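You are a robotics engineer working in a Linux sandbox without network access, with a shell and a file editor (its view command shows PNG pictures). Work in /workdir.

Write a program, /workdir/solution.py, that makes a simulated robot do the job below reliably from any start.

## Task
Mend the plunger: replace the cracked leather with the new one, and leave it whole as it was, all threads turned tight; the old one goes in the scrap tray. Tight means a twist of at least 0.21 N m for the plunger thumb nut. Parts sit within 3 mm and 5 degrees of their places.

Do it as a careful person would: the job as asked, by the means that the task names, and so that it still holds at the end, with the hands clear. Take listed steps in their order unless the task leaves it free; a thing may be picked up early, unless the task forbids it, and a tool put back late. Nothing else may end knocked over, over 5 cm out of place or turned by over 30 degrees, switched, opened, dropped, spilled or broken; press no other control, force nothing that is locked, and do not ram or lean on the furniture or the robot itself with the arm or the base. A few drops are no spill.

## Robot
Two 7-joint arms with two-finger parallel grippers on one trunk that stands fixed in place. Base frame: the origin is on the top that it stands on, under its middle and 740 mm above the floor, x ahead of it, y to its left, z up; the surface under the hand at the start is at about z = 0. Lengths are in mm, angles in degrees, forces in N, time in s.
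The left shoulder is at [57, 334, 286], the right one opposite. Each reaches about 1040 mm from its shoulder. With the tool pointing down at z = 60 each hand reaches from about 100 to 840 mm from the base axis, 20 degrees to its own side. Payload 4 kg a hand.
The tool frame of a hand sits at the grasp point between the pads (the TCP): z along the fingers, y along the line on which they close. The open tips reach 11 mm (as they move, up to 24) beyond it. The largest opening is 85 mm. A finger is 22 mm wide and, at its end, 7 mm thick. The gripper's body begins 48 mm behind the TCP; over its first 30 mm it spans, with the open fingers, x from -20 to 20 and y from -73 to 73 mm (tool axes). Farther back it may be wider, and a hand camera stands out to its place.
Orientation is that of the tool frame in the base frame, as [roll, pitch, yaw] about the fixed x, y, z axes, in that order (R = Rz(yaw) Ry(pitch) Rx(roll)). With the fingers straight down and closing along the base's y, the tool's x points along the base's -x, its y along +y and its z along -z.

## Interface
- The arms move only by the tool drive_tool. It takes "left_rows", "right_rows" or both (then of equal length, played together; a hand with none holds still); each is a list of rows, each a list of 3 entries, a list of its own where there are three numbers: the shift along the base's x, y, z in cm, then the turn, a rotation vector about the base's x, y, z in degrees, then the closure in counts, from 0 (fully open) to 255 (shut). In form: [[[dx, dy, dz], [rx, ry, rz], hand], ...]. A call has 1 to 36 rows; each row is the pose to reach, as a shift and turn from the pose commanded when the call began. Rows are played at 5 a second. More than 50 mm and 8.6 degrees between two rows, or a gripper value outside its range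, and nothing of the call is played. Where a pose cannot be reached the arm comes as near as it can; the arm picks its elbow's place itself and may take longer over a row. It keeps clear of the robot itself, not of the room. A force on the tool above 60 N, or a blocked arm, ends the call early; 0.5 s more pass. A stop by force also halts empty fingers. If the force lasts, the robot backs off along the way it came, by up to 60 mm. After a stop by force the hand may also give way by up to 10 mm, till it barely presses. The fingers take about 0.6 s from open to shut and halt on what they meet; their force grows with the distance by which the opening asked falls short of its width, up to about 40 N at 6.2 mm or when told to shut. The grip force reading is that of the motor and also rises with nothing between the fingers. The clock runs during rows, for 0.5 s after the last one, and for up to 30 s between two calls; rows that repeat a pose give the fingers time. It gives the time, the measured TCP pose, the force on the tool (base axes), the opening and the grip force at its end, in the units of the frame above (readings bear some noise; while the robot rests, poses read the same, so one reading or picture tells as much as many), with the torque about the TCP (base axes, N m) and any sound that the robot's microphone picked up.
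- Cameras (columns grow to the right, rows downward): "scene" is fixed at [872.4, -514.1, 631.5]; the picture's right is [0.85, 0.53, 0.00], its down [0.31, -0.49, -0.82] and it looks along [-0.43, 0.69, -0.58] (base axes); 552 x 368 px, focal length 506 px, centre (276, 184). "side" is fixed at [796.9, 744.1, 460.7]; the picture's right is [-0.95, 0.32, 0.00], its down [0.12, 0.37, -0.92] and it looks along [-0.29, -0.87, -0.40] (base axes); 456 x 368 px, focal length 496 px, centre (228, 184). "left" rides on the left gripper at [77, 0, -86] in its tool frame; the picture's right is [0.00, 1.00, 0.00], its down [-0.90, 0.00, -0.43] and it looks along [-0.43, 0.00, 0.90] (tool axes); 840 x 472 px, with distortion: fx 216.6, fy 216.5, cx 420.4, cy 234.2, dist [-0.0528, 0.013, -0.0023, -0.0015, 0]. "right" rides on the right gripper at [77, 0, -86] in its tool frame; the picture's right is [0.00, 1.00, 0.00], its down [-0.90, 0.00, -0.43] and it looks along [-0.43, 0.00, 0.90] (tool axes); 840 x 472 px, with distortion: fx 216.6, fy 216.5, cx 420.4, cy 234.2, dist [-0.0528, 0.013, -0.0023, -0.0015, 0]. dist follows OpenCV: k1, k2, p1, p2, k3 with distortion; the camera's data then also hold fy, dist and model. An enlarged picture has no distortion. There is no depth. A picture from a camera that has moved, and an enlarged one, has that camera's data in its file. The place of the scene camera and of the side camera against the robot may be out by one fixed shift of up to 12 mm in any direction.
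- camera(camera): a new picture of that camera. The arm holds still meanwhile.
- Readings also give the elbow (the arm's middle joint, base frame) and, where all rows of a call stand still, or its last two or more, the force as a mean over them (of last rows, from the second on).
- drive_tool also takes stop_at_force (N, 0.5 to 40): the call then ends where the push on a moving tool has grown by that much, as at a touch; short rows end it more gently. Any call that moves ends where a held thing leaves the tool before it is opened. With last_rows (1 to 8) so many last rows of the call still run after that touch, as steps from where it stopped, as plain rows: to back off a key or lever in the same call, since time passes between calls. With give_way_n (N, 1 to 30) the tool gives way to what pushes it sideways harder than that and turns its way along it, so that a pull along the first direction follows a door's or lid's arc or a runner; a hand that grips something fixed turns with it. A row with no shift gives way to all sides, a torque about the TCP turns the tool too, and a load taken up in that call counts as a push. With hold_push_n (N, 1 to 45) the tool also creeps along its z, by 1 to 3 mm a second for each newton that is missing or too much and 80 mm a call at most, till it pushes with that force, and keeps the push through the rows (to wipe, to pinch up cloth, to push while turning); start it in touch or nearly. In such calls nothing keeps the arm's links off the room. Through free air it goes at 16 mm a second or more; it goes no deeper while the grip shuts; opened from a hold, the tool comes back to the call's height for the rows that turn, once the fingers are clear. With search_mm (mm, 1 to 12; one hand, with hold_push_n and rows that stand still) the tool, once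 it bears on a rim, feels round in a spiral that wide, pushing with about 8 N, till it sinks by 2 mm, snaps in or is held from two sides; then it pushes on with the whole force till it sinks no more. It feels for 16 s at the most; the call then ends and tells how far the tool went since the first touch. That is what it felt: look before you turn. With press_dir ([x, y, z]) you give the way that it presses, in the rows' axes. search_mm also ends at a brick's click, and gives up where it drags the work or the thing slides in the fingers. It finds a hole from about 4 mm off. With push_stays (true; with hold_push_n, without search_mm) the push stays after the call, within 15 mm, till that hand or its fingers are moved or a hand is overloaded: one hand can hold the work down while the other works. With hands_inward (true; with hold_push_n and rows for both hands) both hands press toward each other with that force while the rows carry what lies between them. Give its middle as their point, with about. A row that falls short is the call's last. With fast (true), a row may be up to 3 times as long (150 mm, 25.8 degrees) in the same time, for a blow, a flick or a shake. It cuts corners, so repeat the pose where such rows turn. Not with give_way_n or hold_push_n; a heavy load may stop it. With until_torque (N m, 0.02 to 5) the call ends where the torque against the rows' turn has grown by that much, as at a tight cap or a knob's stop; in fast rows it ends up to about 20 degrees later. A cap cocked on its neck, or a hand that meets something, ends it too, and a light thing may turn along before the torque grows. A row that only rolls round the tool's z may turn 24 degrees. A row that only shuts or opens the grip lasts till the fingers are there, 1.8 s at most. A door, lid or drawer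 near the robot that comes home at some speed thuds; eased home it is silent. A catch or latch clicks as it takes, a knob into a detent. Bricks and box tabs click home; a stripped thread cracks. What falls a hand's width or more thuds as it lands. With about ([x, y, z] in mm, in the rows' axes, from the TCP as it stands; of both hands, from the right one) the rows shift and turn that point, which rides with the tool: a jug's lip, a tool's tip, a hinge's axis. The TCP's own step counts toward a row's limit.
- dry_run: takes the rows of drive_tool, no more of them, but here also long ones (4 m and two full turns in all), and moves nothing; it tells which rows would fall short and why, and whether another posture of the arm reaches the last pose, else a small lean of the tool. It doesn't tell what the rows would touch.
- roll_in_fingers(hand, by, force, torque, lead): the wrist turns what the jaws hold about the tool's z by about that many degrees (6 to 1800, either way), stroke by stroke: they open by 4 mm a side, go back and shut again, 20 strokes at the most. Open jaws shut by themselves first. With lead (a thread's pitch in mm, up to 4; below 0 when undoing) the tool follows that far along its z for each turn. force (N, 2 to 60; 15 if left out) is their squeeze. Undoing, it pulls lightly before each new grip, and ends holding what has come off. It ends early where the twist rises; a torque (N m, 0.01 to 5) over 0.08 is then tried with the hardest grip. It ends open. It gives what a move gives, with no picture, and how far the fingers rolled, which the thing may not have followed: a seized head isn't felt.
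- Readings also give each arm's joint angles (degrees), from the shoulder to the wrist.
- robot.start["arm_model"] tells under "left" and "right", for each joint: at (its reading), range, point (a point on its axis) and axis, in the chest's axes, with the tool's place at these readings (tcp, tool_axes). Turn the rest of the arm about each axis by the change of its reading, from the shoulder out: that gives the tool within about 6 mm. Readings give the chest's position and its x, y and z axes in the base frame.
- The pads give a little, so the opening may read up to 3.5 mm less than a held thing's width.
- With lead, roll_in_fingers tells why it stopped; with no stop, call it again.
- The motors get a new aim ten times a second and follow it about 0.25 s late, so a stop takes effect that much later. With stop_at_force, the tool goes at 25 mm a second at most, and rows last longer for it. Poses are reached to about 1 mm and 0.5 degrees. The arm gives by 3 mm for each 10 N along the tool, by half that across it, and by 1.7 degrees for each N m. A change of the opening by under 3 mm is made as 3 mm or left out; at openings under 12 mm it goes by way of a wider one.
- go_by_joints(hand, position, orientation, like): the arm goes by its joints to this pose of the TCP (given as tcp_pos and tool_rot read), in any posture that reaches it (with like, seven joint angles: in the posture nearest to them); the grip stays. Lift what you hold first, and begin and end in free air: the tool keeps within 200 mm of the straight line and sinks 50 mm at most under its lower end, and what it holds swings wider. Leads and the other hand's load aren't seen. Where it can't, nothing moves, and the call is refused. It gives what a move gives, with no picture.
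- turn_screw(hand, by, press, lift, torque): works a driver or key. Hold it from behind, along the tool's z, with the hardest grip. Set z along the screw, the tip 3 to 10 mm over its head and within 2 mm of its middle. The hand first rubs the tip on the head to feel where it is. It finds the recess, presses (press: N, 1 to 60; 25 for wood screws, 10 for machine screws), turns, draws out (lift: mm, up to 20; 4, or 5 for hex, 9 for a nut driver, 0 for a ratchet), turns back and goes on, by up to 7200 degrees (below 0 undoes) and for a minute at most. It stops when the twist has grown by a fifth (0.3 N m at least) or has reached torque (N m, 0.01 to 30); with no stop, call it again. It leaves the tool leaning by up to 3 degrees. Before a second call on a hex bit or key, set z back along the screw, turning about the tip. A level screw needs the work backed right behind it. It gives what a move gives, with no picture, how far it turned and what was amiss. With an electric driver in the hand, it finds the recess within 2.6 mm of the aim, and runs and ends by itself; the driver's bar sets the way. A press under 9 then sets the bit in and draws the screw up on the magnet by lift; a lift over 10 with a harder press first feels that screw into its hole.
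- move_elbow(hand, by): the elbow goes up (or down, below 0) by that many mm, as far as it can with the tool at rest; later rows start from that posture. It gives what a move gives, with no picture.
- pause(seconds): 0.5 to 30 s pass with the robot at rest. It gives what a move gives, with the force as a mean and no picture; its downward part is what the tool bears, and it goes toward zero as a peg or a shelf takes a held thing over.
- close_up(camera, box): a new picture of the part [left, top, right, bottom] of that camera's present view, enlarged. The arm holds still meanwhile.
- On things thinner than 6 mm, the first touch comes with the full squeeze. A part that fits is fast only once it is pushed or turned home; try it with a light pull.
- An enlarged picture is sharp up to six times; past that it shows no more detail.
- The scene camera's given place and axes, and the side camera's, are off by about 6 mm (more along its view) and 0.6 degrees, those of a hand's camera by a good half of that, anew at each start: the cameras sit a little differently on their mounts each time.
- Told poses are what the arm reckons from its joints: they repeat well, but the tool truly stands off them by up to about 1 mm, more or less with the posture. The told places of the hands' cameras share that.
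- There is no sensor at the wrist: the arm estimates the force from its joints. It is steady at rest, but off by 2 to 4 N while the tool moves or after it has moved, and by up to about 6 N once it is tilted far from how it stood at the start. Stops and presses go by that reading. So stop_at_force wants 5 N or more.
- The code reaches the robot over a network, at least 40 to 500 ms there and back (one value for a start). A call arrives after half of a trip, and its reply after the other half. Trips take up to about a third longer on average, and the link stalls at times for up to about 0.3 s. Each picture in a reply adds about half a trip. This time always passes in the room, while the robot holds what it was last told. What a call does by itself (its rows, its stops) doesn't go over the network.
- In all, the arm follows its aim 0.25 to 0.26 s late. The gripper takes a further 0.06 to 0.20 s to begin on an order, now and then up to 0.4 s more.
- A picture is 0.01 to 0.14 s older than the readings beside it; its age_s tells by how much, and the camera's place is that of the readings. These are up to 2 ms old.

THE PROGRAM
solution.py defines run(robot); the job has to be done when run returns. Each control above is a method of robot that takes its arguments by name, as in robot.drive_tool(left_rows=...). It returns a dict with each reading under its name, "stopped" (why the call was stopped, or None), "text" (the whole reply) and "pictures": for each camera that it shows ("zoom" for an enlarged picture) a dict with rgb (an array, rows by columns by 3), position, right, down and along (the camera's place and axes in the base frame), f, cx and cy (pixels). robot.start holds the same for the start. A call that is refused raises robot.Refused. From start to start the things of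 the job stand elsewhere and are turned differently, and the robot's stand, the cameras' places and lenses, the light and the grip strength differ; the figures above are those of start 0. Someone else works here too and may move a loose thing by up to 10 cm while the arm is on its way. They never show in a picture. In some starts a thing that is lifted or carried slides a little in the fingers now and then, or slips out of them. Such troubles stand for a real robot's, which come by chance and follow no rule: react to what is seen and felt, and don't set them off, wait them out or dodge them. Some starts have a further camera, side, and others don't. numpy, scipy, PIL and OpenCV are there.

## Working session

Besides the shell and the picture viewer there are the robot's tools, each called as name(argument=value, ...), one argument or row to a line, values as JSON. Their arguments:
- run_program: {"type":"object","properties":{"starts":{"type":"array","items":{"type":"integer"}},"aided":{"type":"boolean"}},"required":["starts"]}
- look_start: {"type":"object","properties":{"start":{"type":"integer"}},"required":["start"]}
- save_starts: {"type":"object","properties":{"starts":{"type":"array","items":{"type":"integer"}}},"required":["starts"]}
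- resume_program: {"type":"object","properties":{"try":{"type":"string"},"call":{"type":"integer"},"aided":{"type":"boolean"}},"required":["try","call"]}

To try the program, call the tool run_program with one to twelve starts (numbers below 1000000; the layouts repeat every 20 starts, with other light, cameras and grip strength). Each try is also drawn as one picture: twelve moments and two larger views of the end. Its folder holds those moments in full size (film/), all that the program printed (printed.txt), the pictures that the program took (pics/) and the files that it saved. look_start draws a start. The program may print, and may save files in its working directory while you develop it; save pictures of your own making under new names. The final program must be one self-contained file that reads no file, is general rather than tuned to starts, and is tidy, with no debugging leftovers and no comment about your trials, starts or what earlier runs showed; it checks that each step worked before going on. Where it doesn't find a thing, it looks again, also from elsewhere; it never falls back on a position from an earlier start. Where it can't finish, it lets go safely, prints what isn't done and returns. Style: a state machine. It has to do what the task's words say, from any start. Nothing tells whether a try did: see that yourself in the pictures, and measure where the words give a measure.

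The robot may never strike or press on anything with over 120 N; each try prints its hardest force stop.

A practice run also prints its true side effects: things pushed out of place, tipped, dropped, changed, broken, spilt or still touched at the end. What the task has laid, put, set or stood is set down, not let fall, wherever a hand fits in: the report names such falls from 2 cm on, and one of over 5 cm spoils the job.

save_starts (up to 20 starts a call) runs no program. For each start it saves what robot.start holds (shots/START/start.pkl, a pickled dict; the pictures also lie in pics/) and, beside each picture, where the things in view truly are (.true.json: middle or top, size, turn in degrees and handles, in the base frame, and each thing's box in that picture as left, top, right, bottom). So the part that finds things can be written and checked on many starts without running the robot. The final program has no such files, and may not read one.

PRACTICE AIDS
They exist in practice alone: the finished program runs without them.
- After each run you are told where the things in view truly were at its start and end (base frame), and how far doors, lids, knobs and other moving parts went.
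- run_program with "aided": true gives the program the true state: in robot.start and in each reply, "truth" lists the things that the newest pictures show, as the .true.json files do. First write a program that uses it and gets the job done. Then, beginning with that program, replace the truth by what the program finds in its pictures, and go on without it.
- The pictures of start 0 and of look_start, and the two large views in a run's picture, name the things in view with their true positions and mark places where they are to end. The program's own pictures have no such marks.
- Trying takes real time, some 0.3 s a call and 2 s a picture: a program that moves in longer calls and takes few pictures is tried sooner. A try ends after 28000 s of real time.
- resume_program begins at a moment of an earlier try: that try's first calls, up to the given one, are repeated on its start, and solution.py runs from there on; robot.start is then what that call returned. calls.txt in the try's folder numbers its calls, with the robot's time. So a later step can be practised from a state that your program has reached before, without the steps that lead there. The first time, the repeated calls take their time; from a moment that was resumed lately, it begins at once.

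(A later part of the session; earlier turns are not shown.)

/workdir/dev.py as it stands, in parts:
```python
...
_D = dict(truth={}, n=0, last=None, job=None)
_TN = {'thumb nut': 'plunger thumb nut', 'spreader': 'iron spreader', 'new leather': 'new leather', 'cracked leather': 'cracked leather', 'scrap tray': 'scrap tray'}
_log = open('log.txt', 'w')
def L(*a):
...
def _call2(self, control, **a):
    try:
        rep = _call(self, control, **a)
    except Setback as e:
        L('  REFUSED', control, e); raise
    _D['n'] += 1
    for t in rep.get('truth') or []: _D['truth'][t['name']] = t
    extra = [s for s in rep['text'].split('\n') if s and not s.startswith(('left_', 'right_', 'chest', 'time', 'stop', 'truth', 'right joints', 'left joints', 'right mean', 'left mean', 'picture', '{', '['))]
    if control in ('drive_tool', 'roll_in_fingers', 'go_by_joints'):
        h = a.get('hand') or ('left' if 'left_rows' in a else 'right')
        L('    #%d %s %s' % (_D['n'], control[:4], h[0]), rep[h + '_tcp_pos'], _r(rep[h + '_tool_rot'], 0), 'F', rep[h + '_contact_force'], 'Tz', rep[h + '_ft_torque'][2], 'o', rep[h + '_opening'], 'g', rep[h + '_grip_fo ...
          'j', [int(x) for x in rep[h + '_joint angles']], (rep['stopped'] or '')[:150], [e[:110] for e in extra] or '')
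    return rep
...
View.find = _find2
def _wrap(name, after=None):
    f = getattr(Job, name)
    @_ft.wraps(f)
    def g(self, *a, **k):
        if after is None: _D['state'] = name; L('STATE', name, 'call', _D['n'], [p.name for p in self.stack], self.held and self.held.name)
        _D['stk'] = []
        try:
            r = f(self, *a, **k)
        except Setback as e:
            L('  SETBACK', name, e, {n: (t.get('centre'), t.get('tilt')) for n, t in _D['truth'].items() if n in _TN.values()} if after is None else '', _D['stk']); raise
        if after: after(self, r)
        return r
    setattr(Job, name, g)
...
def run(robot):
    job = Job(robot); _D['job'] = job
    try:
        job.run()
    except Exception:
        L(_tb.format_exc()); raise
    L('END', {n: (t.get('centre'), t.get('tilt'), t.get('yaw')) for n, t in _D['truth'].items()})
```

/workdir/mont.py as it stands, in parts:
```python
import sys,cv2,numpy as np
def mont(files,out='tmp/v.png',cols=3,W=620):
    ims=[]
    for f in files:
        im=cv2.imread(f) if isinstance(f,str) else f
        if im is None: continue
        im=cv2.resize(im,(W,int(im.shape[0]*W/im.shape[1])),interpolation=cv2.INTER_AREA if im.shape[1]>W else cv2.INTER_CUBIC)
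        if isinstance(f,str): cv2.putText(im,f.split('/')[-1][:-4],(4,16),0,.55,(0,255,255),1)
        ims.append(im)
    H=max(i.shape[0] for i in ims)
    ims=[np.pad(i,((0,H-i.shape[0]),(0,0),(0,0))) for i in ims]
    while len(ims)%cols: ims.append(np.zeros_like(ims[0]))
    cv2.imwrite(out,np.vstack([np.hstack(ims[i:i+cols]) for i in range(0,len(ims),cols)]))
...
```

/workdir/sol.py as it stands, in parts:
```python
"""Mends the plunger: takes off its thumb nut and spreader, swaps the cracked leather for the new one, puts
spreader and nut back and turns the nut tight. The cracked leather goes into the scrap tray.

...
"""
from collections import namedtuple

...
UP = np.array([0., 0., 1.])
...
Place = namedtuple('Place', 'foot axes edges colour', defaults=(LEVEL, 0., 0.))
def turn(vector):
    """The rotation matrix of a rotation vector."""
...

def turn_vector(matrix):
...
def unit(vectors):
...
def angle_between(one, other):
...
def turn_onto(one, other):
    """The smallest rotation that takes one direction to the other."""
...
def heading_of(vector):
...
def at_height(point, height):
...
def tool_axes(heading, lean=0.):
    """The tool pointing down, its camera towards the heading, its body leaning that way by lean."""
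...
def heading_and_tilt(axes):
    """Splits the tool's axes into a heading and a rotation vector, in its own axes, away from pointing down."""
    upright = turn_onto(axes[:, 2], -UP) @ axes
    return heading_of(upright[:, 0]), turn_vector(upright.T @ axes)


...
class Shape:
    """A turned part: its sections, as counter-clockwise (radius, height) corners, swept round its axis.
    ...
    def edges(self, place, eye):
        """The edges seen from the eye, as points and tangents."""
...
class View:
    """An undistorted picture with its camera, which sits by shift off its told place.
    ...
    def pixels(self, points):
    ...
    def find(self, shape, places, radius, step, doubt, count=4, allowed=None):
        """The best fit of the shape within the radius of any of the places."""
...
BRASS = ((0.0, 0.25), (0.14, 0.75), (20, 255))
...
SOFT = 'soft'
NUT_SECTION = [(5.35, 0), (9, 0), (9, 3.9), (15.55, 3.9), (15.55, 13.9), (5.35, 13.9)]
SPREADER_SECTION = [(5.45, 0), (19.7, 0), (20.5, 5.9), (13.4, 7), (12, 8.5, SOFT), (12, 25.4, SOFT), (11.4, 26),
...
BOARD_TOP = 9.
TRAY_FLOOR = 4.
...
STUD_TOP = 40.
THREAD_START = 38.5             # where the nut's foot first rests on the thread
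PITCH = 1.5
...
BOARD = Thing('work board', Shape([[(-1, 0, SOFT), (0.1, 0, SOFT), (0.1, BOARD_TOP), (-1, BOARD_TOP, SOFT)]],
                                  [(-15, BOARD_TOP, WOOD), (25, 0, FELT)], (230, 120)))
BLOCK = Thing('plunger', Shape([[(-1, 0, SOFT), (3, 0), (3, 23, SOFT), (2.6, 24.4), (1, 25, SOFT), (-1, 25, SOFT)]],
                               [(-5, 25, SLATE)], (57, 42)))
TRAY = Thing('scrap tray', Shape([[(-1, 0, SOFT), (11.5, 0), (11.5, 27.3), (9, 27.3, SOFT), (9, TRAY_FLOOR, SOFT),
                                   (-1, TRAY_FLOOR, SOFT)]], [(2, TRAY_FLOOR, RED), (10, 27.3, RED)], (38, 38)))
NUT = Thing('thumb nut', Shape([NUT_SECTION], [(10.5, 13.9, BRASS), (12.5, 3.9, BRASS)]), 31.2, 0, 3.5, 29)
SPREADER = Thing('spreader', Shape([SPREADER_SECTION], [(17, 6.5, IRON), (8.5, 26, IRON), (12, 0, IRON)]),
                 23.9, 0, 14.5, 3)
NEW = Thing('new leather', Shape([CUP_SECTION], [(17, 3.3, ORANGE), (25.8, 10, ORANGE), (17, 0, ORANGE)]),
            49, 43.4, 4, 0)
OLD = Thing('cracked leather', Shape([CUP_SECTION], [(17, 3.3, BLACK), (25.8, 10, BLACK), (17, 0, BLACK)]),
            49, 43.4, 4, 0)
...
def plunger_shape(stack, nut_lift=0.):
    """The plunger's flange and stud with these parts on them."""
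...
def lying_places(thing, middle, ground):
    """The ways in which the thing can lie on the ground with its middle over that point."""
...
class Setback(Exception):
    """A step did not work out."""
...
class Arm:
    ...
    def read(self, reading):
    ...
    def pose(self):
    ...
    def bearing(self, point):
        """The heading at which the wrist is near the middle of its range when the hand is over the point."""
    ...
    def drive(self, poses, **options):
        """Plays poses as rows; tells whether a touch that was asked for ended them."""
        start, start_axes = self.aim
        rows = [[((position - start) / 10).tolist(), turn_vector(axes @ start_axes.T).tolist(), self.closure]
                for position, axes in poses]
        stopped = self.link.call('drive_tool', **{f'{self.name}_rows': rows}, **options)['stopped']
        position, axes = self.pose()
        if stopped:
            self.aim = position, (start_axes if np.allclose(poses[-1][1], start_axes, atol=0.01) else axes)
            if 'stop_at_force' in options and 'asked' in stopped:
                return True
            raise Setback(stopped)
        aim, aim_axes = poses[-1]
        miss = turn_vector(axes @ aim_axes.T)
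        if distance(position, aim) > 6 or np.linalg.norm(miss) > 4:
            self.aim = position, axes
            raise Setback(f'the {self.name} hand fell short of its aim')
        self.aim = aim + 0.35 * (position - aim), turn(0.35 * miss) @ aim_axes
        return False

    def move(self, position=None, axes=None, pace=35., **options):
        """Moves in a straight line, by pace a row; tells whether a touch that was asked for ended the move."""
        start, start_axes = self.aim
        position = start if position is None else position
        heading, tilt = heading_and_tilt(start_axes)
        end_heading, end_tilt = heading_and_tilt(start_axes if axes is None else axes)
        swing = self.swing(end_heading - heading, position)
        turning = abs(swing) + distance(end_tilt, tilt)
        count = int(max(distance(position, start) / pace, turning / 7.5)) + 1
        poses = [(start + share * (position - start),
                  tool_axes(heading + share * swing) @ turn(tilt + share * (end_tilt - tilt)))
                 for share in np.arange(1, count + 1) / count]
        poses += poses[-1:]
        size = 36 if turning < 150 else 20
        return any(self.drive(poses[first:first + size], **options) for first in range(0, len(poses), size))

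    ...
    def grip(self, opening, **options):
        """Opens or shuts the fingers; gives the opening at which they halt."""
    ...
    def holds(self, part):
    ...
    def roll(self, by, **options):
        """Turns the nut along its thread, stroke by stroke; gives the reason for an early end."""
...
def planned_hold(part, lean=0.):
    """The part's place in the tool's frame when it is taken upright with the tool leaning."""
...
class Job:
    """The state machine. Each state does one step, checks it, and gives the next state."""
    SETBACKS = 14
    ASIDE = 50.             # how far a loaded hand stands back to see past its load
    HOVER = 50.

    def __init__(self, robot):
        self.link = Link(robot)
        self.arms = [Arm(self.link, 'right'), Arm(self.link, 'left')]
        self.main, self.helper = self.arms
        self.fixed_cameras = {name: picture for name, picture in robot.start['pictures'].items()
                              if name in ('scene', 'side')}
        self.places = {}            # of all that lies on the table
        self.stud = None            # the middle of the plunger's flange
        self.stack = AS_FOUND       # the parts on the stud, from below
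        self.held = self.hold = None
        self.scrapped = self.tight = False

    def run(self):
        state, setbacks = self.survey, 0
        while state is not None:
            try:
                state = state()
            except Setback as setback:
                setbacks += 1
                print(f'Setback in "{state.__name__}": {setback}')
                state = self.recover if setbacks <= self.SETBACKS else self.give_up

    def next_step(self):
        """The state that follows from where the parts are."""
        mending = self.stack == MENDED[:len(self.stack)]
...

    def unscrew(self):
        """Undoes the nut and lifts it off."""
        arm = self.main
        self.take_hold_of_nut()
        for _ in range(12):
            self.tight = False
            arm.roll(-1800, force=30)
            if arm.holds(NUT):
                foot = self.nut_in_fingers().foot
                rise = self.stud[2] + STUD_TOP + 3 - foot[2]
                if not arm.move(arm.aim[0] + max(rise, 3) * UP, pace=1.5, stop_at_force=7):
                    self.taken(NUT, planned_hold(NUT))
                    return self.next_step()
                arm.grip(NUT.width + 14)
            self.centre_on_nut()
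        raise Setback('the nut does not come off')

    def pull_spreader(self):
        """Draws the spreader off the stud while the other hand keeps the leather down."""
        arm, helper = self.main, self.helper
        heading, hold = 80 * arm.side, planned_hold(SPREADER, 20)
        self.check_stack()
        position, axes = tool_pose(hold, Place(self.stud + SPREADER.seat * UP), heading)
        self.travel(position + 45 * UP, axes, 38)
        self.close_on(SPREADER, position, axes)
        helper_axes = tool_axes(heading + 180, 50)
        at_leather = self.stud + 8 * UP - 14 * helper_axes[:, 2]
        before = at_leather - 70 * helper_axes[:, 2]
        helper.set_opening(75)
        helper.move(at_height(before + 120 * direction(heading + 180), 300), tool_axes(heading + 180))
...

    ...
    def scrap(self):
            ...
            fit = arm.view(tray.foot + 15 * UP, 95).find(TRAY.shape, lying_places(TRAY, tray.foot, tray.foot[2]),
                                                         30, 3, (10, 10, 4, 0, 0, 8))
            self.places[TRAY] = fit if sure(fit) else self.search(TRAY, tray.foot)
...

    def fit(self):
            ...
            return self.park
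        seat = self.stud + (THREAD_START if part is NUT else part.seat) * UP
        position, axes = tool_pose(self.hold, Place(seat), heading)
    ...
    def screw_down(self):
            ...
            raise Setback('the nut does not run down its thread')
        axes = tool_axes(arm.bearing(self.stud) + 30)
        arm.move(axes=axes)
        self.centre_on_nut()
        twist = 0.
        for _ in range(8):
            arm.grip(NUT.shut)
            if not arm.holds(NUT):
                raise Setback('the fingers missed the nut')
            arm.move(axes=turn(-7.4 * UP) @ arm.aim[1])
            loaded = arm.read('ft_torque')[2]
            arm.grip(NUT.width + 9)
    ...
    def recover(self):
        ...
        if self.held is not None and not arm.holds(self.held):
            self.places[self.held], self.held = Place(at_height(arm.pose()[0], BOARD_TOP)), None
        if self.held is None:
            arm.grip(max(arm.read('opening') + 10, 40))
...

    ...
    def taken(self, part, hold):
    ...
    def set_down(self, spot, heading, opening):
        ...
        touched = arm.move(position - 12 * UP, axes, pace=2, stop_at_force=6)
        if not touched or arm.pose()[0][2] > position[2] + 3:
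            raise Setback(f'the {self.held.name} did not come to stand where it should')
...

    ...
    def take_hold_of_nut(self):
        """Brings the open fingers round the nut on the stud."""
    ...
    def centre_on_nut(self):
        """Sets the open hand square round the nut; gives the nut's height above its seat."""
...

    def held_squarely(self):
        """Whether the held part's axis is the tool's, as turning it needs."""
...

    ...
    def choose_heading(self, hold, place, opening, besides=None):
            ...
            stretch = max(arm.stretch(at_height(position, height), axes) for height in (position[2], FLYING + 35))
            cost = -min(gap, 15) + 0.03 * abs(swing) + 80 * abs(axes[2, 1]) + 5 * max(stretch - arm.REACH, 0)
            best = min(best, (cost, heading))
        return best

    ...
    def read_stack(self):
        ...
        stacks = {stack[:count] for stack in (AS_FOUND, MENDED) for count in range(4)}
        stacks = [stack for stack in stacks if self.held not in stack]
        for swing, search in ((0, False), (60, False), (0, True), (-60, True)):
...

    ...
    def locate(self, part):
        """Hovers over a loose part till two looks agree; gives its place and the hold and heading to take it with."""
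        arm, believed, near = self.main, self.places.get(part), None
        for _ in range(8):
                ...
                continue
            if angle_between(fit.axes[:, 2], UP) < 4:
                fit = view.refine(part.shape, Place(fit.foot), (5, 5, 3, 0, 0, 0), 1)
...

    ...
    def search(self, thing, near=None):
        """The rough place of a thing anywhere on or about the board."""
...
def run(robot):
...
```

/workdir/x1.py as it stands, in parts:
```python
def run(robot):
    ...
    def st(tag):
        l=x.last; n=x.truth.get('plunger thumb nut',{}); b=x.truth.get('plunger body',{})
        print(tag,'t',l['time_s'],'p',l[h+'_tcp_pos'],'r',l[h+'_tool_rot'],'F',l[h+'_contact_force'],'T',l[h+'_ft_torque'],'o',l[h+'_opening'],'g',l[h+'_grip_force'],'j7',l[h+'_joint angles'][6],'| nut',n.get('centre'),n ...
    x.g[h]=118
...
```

```bash
cd /workdir; nproc; cat > off.py <<'EOF'
import pickle, glob, re, sys, importlib
import numpy as np, cv2
import sol as S
def load(f):
    d=pickle.load(open(f,'rb')); pic=dict(d['pic']); pic['rgb']=cv2.imdecode(d['jpg'],1)[:,:,::-1]; d['pic']=pic
    d['view']=S.View(pic,d['shift'],d['frame']); return d
def overlay(d,items,scale=1.5):
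    v=d['view']; im=np.ascontiguousarray(d['pic']['rgb'][:,:,::-1]); im=cv2.resize(im,None,fx=scale,fy=scale,interpolation=cv2.INTER_CUBIC)
    for (shape,place),col in zip(items,[(0,255,0),(0,0,255),(255,0,0),(255,255,0)]*3):
        P,_=shape.edges(place,v.eye)
        for u in v.pixels(P): cv2.circle(im,tuple(int(round((a+.5)*scale-.5)) for a in u),1,col,-1)
    return im
def views(run,pat):
    out=[]
    for l in open(run+'/log.txt'):
        m=re.search(r'v(\d+) find '+pat,l)
        if m: out.append(run+'/v%s.pkl'%m.group(1))
    return out
EOF
cat > t4.py <<'EOF'
from off import *
from mont import mont
ims=[]
for s,k in ((54,0),(54,2),(40,1),(56,3)):
    f=views('runs/017_start%d'%s,'thumb nut')[k]; d=load(f); t=d['truth']['plunger thumb nut']
    p=S.Place(np.array([*t['centre'][:2],t['foot_top_z'][0]]))
    fit=d['view'].find(S.NUT.shape,[p],3,1,(3,3,4,0,0,0)); print(fit.foot-p.foot,fit.edges)
    ims.append(overlay(d,[(S.NUT.shape,fit)]))
f=views('runs/017_start40','scrap tray')[1]; d=load(f); t=d['truth']['scrap tray']; print(t)
fit=d['view'].find(S.TRAY.shape,S.lying_places(S.TRAY,np.array(t['centre']),9),30,3,(10,10,4,0,0,8)); print(fit)
ims.append(overlay(d,[(S.TRAY.shape,fit)]))
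mont(ims[:4],'tmp/v.png',2,900); cv2.imwrite('tmp/v2.png',ims[4])
EOF
python3 t4.py
```

```text
2
[-0.49841934  0.83859304  1.88913093] 0.5449006913136467
[-2.02064714  0.04479367  0.76454818] 0.603952762436611
[-1.67036497  1.68498708  1.63026028] 0.5870745761793961
[-2.92769889  0.35742174  2.03998678] 0.6166052738076165
{'name': 'scrap tray', 'centre': [485.0, 225.0, 23.0], 'size': [100.0, 100.0, 28.0], 'yaw': 92.0, 'tilt': 0, 'foot_top_z': [9.0, 37.0]}
Place(foot=array([481.92150403, 225.15001487,   6.13434203]), axes=array([[ 9.99139612e-01, -4.14733082e-02,  1.17604968e-07],
       [ 4.14733082e-02,  9.99139612e-01, -4.73148486e-07],
       [-9.78807489e-08,  4.77618862e-07,  1.00000000e+00]]), edges=np.float64(0.9638747883891526), colour=np.float32(0.83636487))
```

View /workdir/tmp/v.png

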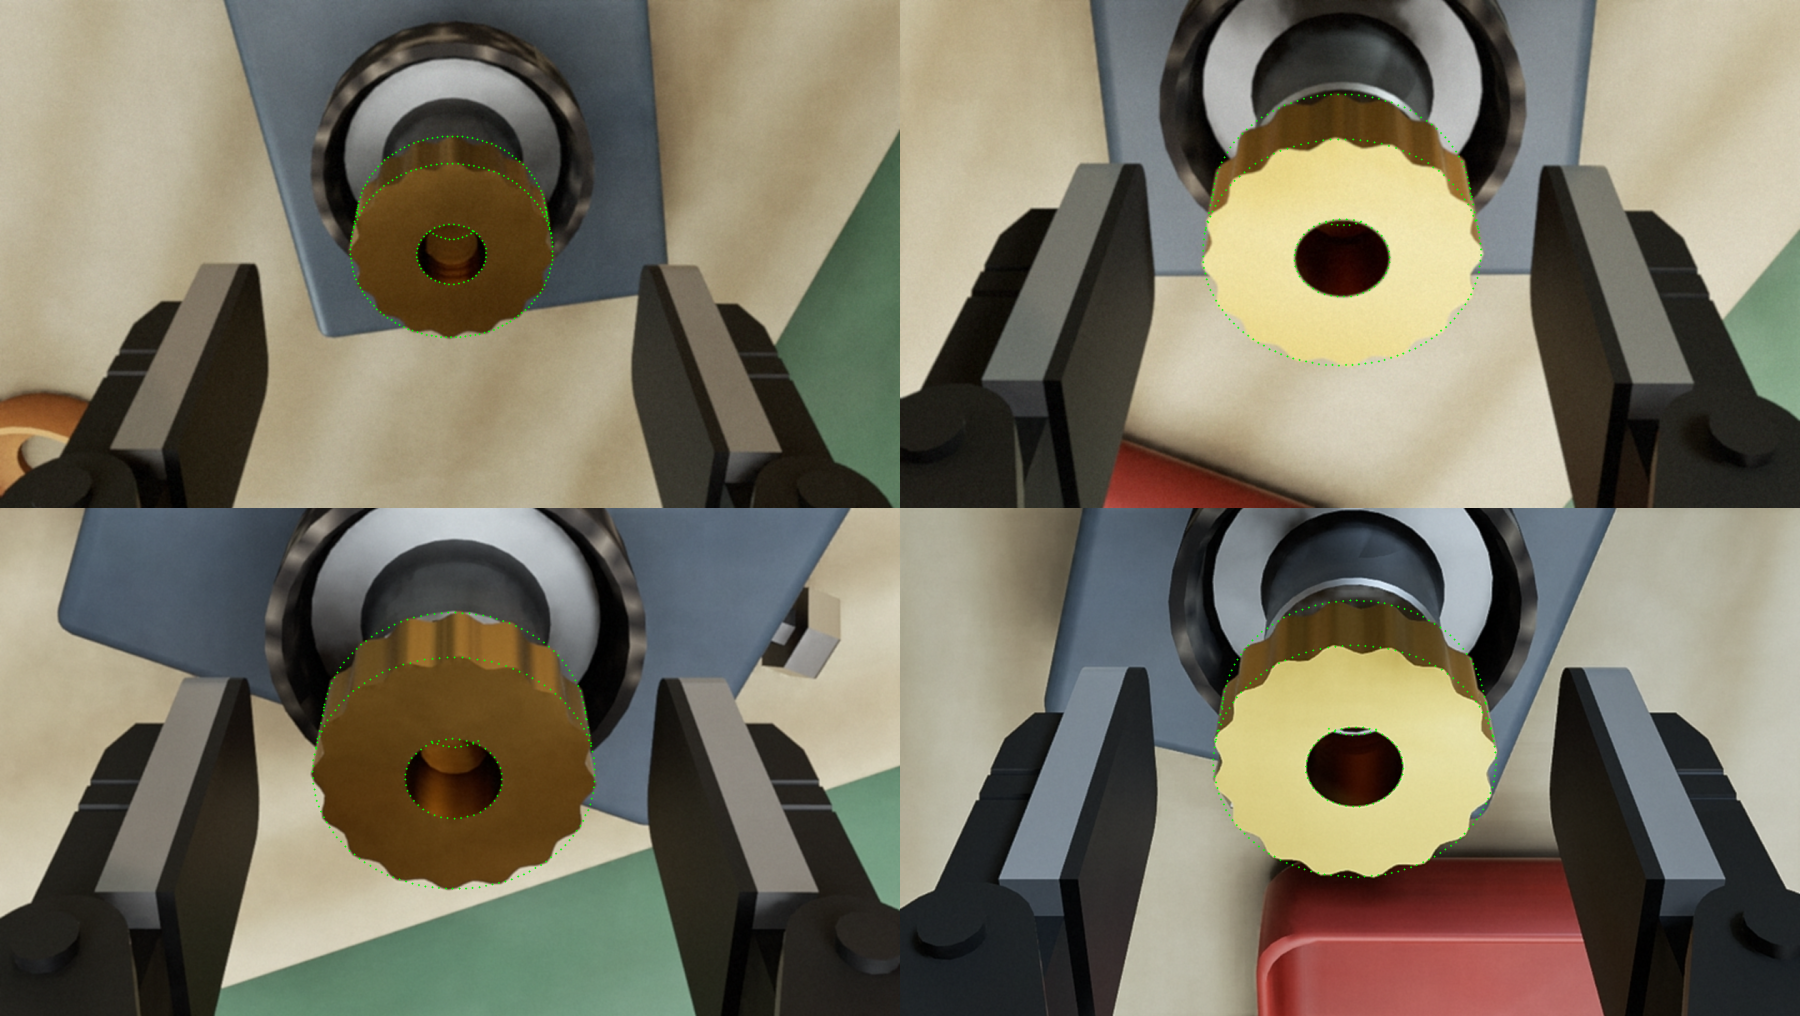

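View /workdir/tmp/v2.png

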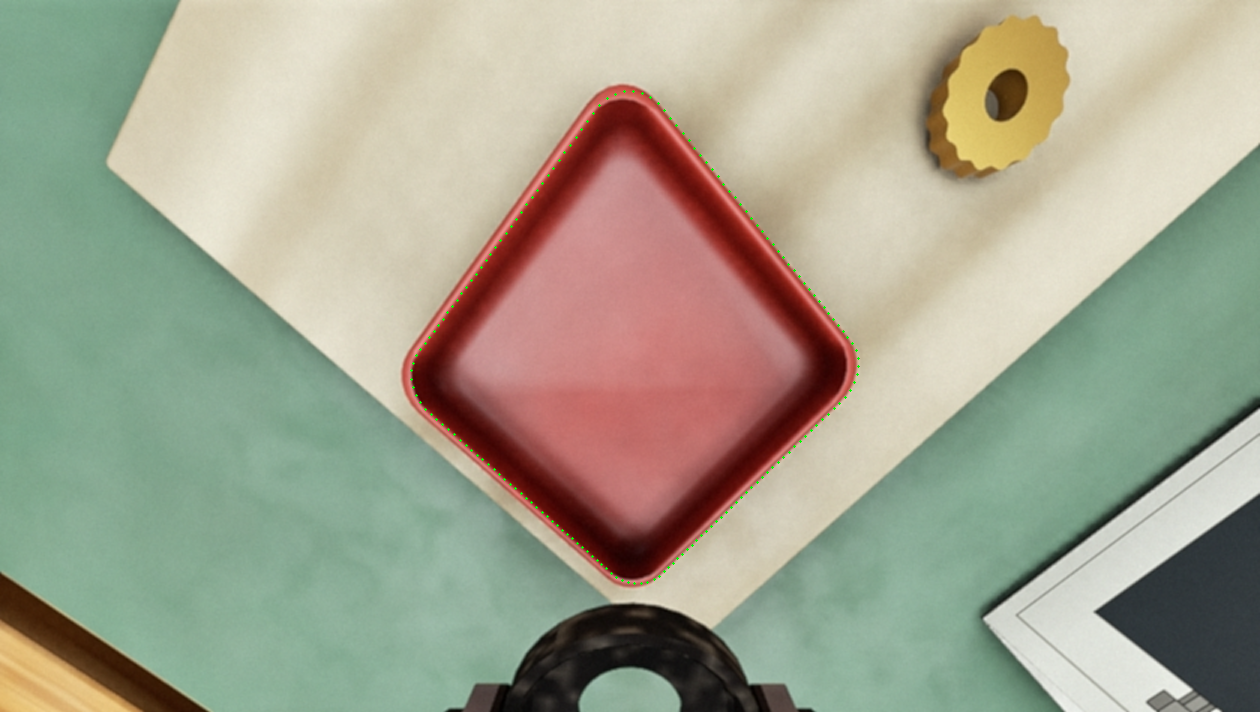

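```bash
cd /workdir; cat > t5.py <<'EOF'
from off import *
data=[]
for s in (40,49,52,54,56,58):
    fs=views('runs/017_start%d'%s,'thumb nut')[:6]
    for f in fs:
        d=load(f)
        if np.any(d['frame'][0]): continue
        data.append((s,d))
for R,r,h0,h1 in ((15.55,5.35,3.9,13.9),(15.75,5.4,4,14),(15.85,5.45,4,14),(15.8,5.3,4,14)):
    sh=S.Shape([[(r,0),(9,0),(9,h0),(R,h0),(R,h1),(r,h1)]],S.NUT.shape.swatches)
    E=[]
    for s,d in data:
        t=d['truth']['plunger thumb nut']; p=S.Place(np.array([*t['centre'][:2],t['foot_top_z'][0]]))
        fit=d['view'].find(sh,[p],3,1,(3,3,4,0,0,0),count=2)
        e=fit.foot-p.foot; hd=S.unit(S.at_height(d['view'].eye-p.foot,0))
        E.append((s,e@hd,e[2],fit.edges))
    E=np.array(E); print(R,r,'toward cam %.2f z %.2f sd %.2f edges %.3f'%(E[:,1].mean(),E[:,2].mean(),E[:,2].std(),E[:,3].mean()),[round(E[E[:,0]==s,2].mean(),1) for s in (40,49,52,54,56,58)])
EOF
python3 t5.py
```

```text
15.55 5.35 toward cam 1.49 z 1.73 sd 0.49 edges 0.589 [np.float64(1.4), np.float64(1.8), np.float64(1.4), np.float64(1.6), np.float64(2.0), np.float64(2.1)]
15.75 5.4 toward cam 0.67 z 0.47 sd 0.44 edges 0.588 [np.float64(0.2), np.float64(0.6), np.float64(0.1), np.float64(0.4), np.float64(0.7), np.float64(0.8)]
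15.85 5.45 toward cam 0.22 z -0.19 sd 0.42 edges 0.588 [np.float64(-0.4), np.float64(-0.1), np.float64(-0.6), np.float64(-0.2), np.float64(0.0), np.float64(0.1)]
15.8 5.3 toward cam 0.61 z 0.41 sd 0.44 edges 0.570 [np.float64(0.1), np.float64(0.5), np.float64(0.1), np.float64(0.3), np.float64(0.7), np.float64(0.7)]
```

```bash
cd /workdir; cat > t6.py <<'EOF'
from off import *
from scipy.spatial.transform import Rotation
for R,r,h0,h1 in ((15.55,5.35,3.9,13.9),(15.83,5.45,4,14)):
  S.NUT_SECTION[:]=[(r,0),(9,0),(9,h0),(R,h0),(R,h1),(r,h1)]
  shape=S.plunger_shape(S.AS_FOUND)
  for s in (40,49,52,54,56,58):
    fs=sorted(glob.glob('runs/017_start%d/v0[0-2]*.pkl'%s)); ds=[d for d in map(load,fs) if d['state']=='gauge'][1:]
    h='left' if s in (40,58) else 'right'; A=[];b=[]; ee=[]
    for d in ds:
        t=d['truth']['iron spreader']; g=np.array([*t['centre'][:2],58.])
        fit=d['view'].find(shape,[S.Place(g+k*S.UP) for k in (-7,0,7)],25,1.5,(9,9,6,0,0,0))
        Rm=Rotation.from_euler('xyz',d['last'][h+'_tool_rot'],degrees=True).as_matrix()
        A.append(np.hstack([Rm,-S.LEVEL[:,:2]])); b.append(58*S.UP-fit.foot); ee.append(round(fit.edges,2))
    A=np.vstack(A); b=np.concatenate(b); x=np.linalg.lstsq(A,b,rcond=None)[0]
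    print(s,np.round(x[:3],2),np.round(x[3:]-g[:2],2),np.round(np.abs(A@x-b).max(),2),ee)
EOF
python3 t6.py
```

```text
40 [-2.45 -1.08 -0.28] [-0.97  1.18] 0.09 [np.float64(0.74), np.float64(0.73), np.float64(0.73)]
49 [ 0.13  0.03 -1.17] [ 0.5  -0.68] 0.1 [np.float64(0.71), np.float64(0.73), np.float64(0.74)]
52 [-0.23 -2.07 -4.54] [-1.39 -0.11] 0.14 [np.float64(0.74), np.float64(0.72), np.float64(0.72)]
54 [-3.8   0.96  3.03] [-0.99  0.48] 0.08 [np.float64(0.69), np.float64(0.71), np.float64(0.72)]
56 [-1.89 -2.26 -2.11] [-1.22  0.5 ] 0.13 [np.float64(0.73), np.float64(0.73), np.float64(0.76)]
58 [-5.09  1.63  0.26] [0.83 1.46] 0.08 [np.float64(0.75), np.float64(0.73), np.float64(0.71)]
40 [-2.4  -1.08 -0.43] [-0.97  1.19] 0.09 [np.float64(0.75), np.float64(0.73), np.float64(0.72)]
49 [ 0.16  0.03 -1.28] [ 0.5  -0.69] 0.09 [np.float64(0.71), np.float64(0.72), np.float64(0.75)]
52 [-0.2  -2.07 -4.6 ] [-1.4  -0.09] 0.15 [np.float64(0.74), np.float64(0.72), np.float64(0.72)]
54 [-3.75  0.97  2.93] [-1.    0.47] 0.04 [np.float64(0.69), np.float64(0.7), np.float64(0.71)]
56 [-1.87 -2.26 -2.13] [-1.22  0.5 ] 0.16 [np.float64(0.72), np.float64(0.73), np.float64(0.76)]
58 [-5.09  1.64  0.31] [0.82 1.47] 0.07 [np.float64(0.74), np.float64(0.73), np.float64(0.71)]
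```

```bash
cd /workdir; cp sol.py tmp/sol_017.py; python3 - <<'EOF'
import re
s=open('sol.py').read()
def rep(a,b,n=1):
    global s
    assert s.count(a)>=1,a
    if n==1: assert s.count(a)==1,(a,s.count(a))
    s=s.replace(a,b)
rep("from collections import namedtuple","from collections import Counter, namedtuple")
rep('''    """Splits the tool's axes into a heading and a rotation vector, in its own axes, away from pointing down."""
    upright = turn_onto(axes[:, 2], -UP) @ axes
    return heading_of(upright[:, 0]), turn_vector(upright.T @ axes)''',
'''    """Splits the tool's axes into a heading and a level rotation vector that tilts it away from pointing down."""
    tilt = turn_onto(-UP, axes[:, 2])
    return heading_of(tilt.T @ axes[:, 0]), turn_vector(tilt)''')
rep("tool_axes(heading + share * swing) @ turn(tilt + share * (end_tilt - tilt)))","turn(tilt + share * (end_tilt - tilt)) @ tool_axes(heading + share * swing))")
rep("NUT_SECTION = [(5.35, 0), (9, 0), (9, 3.9), (15.55, 3.9), (15.55, 13.9), (5.35, 13.9)]","NUT_SECTION = [(5.45, 0), (9, 0), (9, 4), (15.83, 4), (15.83, 14), (5.45, 14)]")
rep("[(10.5, 13.9, BRASS), (12.5, 3.9, BRASS)]","[(10.5, 14, BRASS), (12.5, 4, BRASS)]")
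rep("(11.5, 0), (11.5, 27.3), (9, 27.3, SOFT), (9, TRAY_FLOOR, SOFT),","(12, 0), (12, 27.3), (9.3, 27.3), (9, TRAY_FLOOR, SOFT),")
rep("THREAD_START = 38.5             # where the nut's foot first rests on the thread","THREAD_LENGTH = 9.              # how far the nut travels between its seat and the start of the thread")
rep("seat = self.stud + (THREAD_START if part is NUT else part.seat) * UP","seat = self.stud + (part.seat + (THREAD_LENGTH + 0.5) * (part is NUT)) * UP")
rep('''            if 'stop_at_force' in options and 'asked' in stopped:
                return True''','''            if 'asked' in stopped or 'until_torque' in options and 'torque' in stopped:
                return True''')
rep('''    SETBACKS = 14
''','''    SETBACKS = 16           # in all, and a third of that in any one state
''')
rep('''        state, setbacks = self.survey, 0
''','''        state, setbacks = self.survey, Counter()
''')
rep('''                setbacks += 1
                print(f'Setback in "{state.__name__}": {setback}')
                state = self.recover if setbacks <= self.SETBACKS else self.give_up
''','''                print(f'Setback in "{state.__name__}": {setback}')
                setbacks[state] += 1
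                hopeless = sum(setbacks.values()) > self.SETBACKS or setbacks[state] > self.SETBACKS / 3
                state = self.give_up if hopeless else self.recover
''')
a=s.index("    def unscrew(self):"); b=s.index("    def pull_spreader(self):")
s=s[:a]+'''    def unscrew(self):
        """Undoes the nut to the start of its thread and draws it off."""
        arm, self.tight = self.main, False
        self.take_hold_of_nut()
        for _ in range(10):
            to_go = (THREAD_LENGTH - self.centre_on_nut()) / PITCH * 360
            if to_go > 240:
                arm.roll(-min(to_go - 120, 720), force=30)
            else:
                self.stroke(-70, 145, until_torque=0.2)
            if arm.holds(NUT) and self.draw_off_nut():
                self.taken(NUT, planned_hold(NUT))
                return self.next_step()
        raise Setback('the nut does not come off')

'''+s[b:]
rep('''        axes = tool_axes(arm.bearing(self.stud) + 30)
        arm.move(axes=axes)
        self.centre_on_nut()
        twist = 0.
        for _ in range(8):
            arm.grip(NUT.shut)
            if not arm.holds(NUT):
                raise Setback('the fingers missed the nut')
            arm.move(axes=turn(-7.4 * UP) @ arm.aim[1])
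            loaded''','''        twist = 0.
        for count in range(8):
            self.stroke(30 - 7.4 * count, -7.4)
            loaded''')
rep('''    def held_squarely(self):''','''    def stroke(self, swing, by, **options):
        """Grips the nut with the hand swung from its middle heading, and turns it along its thread."""
        arm = self.main
        axes = tool_axes(arm.bearing(self.stud) + swing)
        if np.linalg.norm(turn_vector(axes @ arm.aim[1].T)) > 5:
            arm.move(axes=axes)
            self.centre_on_nut()
        arm.grip(NUT.shut)
        if not arm.holds(NUT):
            raise Setback('the fingers missed the nut')
        arm.move(arm.aim[0] + by / 360 * PITCH * UP, turn(by * UP) @ arm.aim[1], **options)

    def draw_off_nut(self):
        """Pulls lightly at the nut, and lifts it off if it follows; else lets go of it."""
        arm = self.main
        position = arm.pose()[0]
        arm.move(position + 3.5 * UP, pace=1.2)
        if arm.pose()[0][2] > position[2] + 2 and not arm.move(position + 12 * UP, pace=1.5, stop_at_force=7):
            return True
        arm.move(position, pace=2)
        arm.grip(NUT.width + 14)
        return False

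    def held_squarely(self):''')
rep('''        if not touched or arm.pose()[0][2] > position[2] + 3:''','''        if not touched or arm.pose()[0][2] > position[2] + 4:''')
rep("30, 3, (10, 10, 4, 0, 0, 8))","30, 3, (10, 10, 0.5, 0, 0, 8))")
rep('''            cost = -min(gap, 15) + 0.03 * abs(swing) + 80 * abs(axes[2, 1]) + 5 * max(stretch - arm.REACH, 0)
''','''            cost = (-min(gap, 15) + 0.03 * abs(swing) + 80 * abs(axes[2, 1])
                    + np.interp(stretch - arm.REACH, [-60, 0, 200], [0, 4, 1000]))
''')
rep('''        stacks = [stack for stack in stacks if self.held not in stack]''','''        stacks = [stack for stack in stacks if not set(stack) & {self.held, *self.places}]''')
rep('''            self.places[self.held], self.held = Place(at_height(arm.pose()[0], BOARD_TOP)), None
''','''            self.last_seen, self.held = at_height(arm.pose()[0], BOARD_TOP), None
''')
rep('''        self.held = self.hold = None
''','''        self.held = self.hold = None
        self.last_seen = None       # where a part has gone astray
''')
rep("arm, believed, near = self.main, self.places.get(part), None","arm, believed, near = self.main, self.places.get(part), self.last_seen")
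rep('''            if angle_between(fit.axes[:, 2], UP) < 4:''','''            if angle_between(fit.axes[:, 2], UP) > 40:
                raise Setback(f'the {part.name} has fallen over')
            if angle_between(fit.axes[:, 2], UP) < 4:''')
open('sol.py','w').write(s)
d=open('dev.py').read()
d=d.replace('''        if after is None: _D['state'] = name;''','''        if after is None: _save(self, name)
        if after is None: _D['state'] = name;''')
d=d.replace('''def _wrap(name, after=None):''','''_ALL = {t.name: t for t in (NUT, SPREADER, NEW, OLD, TRAY, BOARD, BLOCK)}
def _pack(v):
    if isinstance(v, Thing): return ('T', v.name)
    if isinstance(v, Place): return ('P', tuple(v))
    if isinstance(v, Arm): return ('A', v.name)
    if isinstance(v, dict): return ('D', [(_pack(a), _pack(b)) for a, b in v.items()])
    if isinstance(v, (tuple, list, set)): return ('L', type(v).__name__, [_pack(a) for a in v])
    return ('V', v)
def _unpack(v, job):
    k = v[0]
    if k == 'T': return _ALL[v[1]]
    if k == 'P': return Place(*v[1])
    if k == 'A': return [a for a in job.arms if a.name == v[1]][0]
    if k == 'D': return {_unpack(a, job): _unpack(b, job) for a, b in v[1]}
    if k == 'L': return {'tuple': tuple, 'list': list, 'set': set}[v[1]](_unpack(a, job) for a in v[2])
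    return v[1]
def _save(job, name):
    st = {k: _pack(v) for k, v in vars(job).items() if k not in ('link', 'arms', 'fixed_cameras')}
    arms = {a.name: dict(closure=a.closure, aim=a.aim, camera_shift=a.camera_shift) for a in job.arms}
    _pk.dump(dict(job=st, arms=arms, state=name, n=_D['n'], cams=list(job.fixed_cameras)), open('s%03d.pkl' % _D['n'], 'wb'))
class _TimeUp(Exception): pass
_LIMIT = 1300
_RESUME = None
def _wrap(name, after=None):''')
d=d.replace('''    _D['n'] += 1
''','''    _D['n'] += 1
    if rep['time_s'] - _D.setdefault('t0', rep['time_s']) > _LIMIT: raise _TimeUp()
''')
d=d.replace('''    job = Job(robot); _D['job'] = job
    try:
        job.run()
''','''    if _RESUME:
        import base64
        sv = _pk.loads(base64.b64decode(_RESUME)); _D['n'] = sv['n']; robot.start['pictures'] = robot.start.get('pictures') or {}
        class _J: link = None
        _D['job'] = None
    job = Job(robot); _D['job'] = job
    if _RESUME:
        for k, v in sv['job'].items(): setattr(job, k, _unpack(v, job))
        for a in job.arms: vars(a).update(sv['arms'][a.name])
        job.fixed_cameras = sv['cams']
        first = getattr(job, _FIRST or sv['state']); _sv = job.survey
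        def survey():
            job.survey = _sv; return first
        job.survey = survey
    try:
        job.run()
    except _TimeUp:
        L('TIME UP'); print('TIME UP')
''')
d=d.replace("if k not in ('link', 'arms', 'fixed_cameras')","if k not in ('link', 'arms', 'fixed_cameras', 'survey')")
d=d.replace("_RESUME = None\n","_RESUME = None\n_FIRST = None\n")
open('dev.py','w').write(d)
EOF
cat > mk.py <<'EOF'
import sys, base64
s=open('sol.py').read(); d=open('dev.py').read()
args=dict(a.split('=') for a in sys.argv[1:])
if 'state' in args: d=d.replace("_RESUME = None","_RESUME = %r"%base64.b64encode(open(args['state'],'rb').read()).decode())
if 'first' in args: d=d.replace("_FIRST = None","_FIRST = %r"%args['first'])
if 'limit' in args: d=d.replace("_LIMIT = 1300","_LIMIT = "+args['limit'])
if 'extra' in args: d+='\n'+open(args['extra']).read()
open('solution.py','w').write(s+d)
compile(s+d,'x','exec')
EOF
python3 mk.py; python3 -c "
import sol as S, numpy as np
for h,l in ((30,20),(-120,-15),(100,50)):
    a=S.tool_axes(h,l); hh,t=S.heading_and_tilt(a); print(hh,t,np.abs(S.turn(t)@S.tool_axes(hh)-a).max())
"; grep -n "def take_hold_of_nut" -A14 sol.py; python3 t4.py | tail -4
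```

```text
29.999994948616884 [-9.99997465 17.32052264  0.        ] 4.6984511940322756e-07
-120.00000653253171 [-12.99035591   7.50004344   0.        ] 8.365146846086842e-07
99.99997368843152 [-49.24039875  -8.68234557   0.        ] 9.699737935353614e-07
929:    def take_hold_of_nut(self):
930-        """Brings the open fingers round the nut on the stud."""
931-        arm = self.main
932-        self.check_stack()
933-        arm.grip(NUT.width + 21)
934-        fit = arm.view(self.stud + 38 * UP, 40).find(
935-            NUT.shape, [Place(self.stud + (NUT.seat + lift) * UP) for lift in (0, 5, 10)], 3, 1, (1, 1, 4, 0, 0, 0))
936-        position, axes = tool_pose(planned_hold(NUT), Place(at_height(self.stud, fit.foot[2])), arm.bearing(self.stud))
937-        if arm.move(position, axes, pace=4, stop_at_force=8):
938-            raise Setback('the fingers met something on their way to the nut')
939-        arm.settle(position, axes)
940-
941-    def nut_in_fingers(self):
942-        """The place of the nut on the stud, seen between the fingers."""
943-        position, axes = self.main.pose()
{'name': 'scrap tray', 'centre': [485.0, 225.0, 23.0], 'size': [100.0, 100.0, 28.0], 'yaw': 92.0, 'tilt': 0, 'foot_top_z': [9.0, 37.0]}
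Place(foot=array([483.27094047, 226.33563376,   9.17535035]), axes=array([[ 9.99133080e-01, -4.16303742e-02,  9.29784552e-07],
       [ 4.16303742e-02,  9.99133080e-01, -2.48443681e-07],
       [-9.18635700e-07,  2.86935579e-07,  1.00000000e+00]]), edges=np.float64(0.9696642602592775), colour=np.float32(0.9098567))
```

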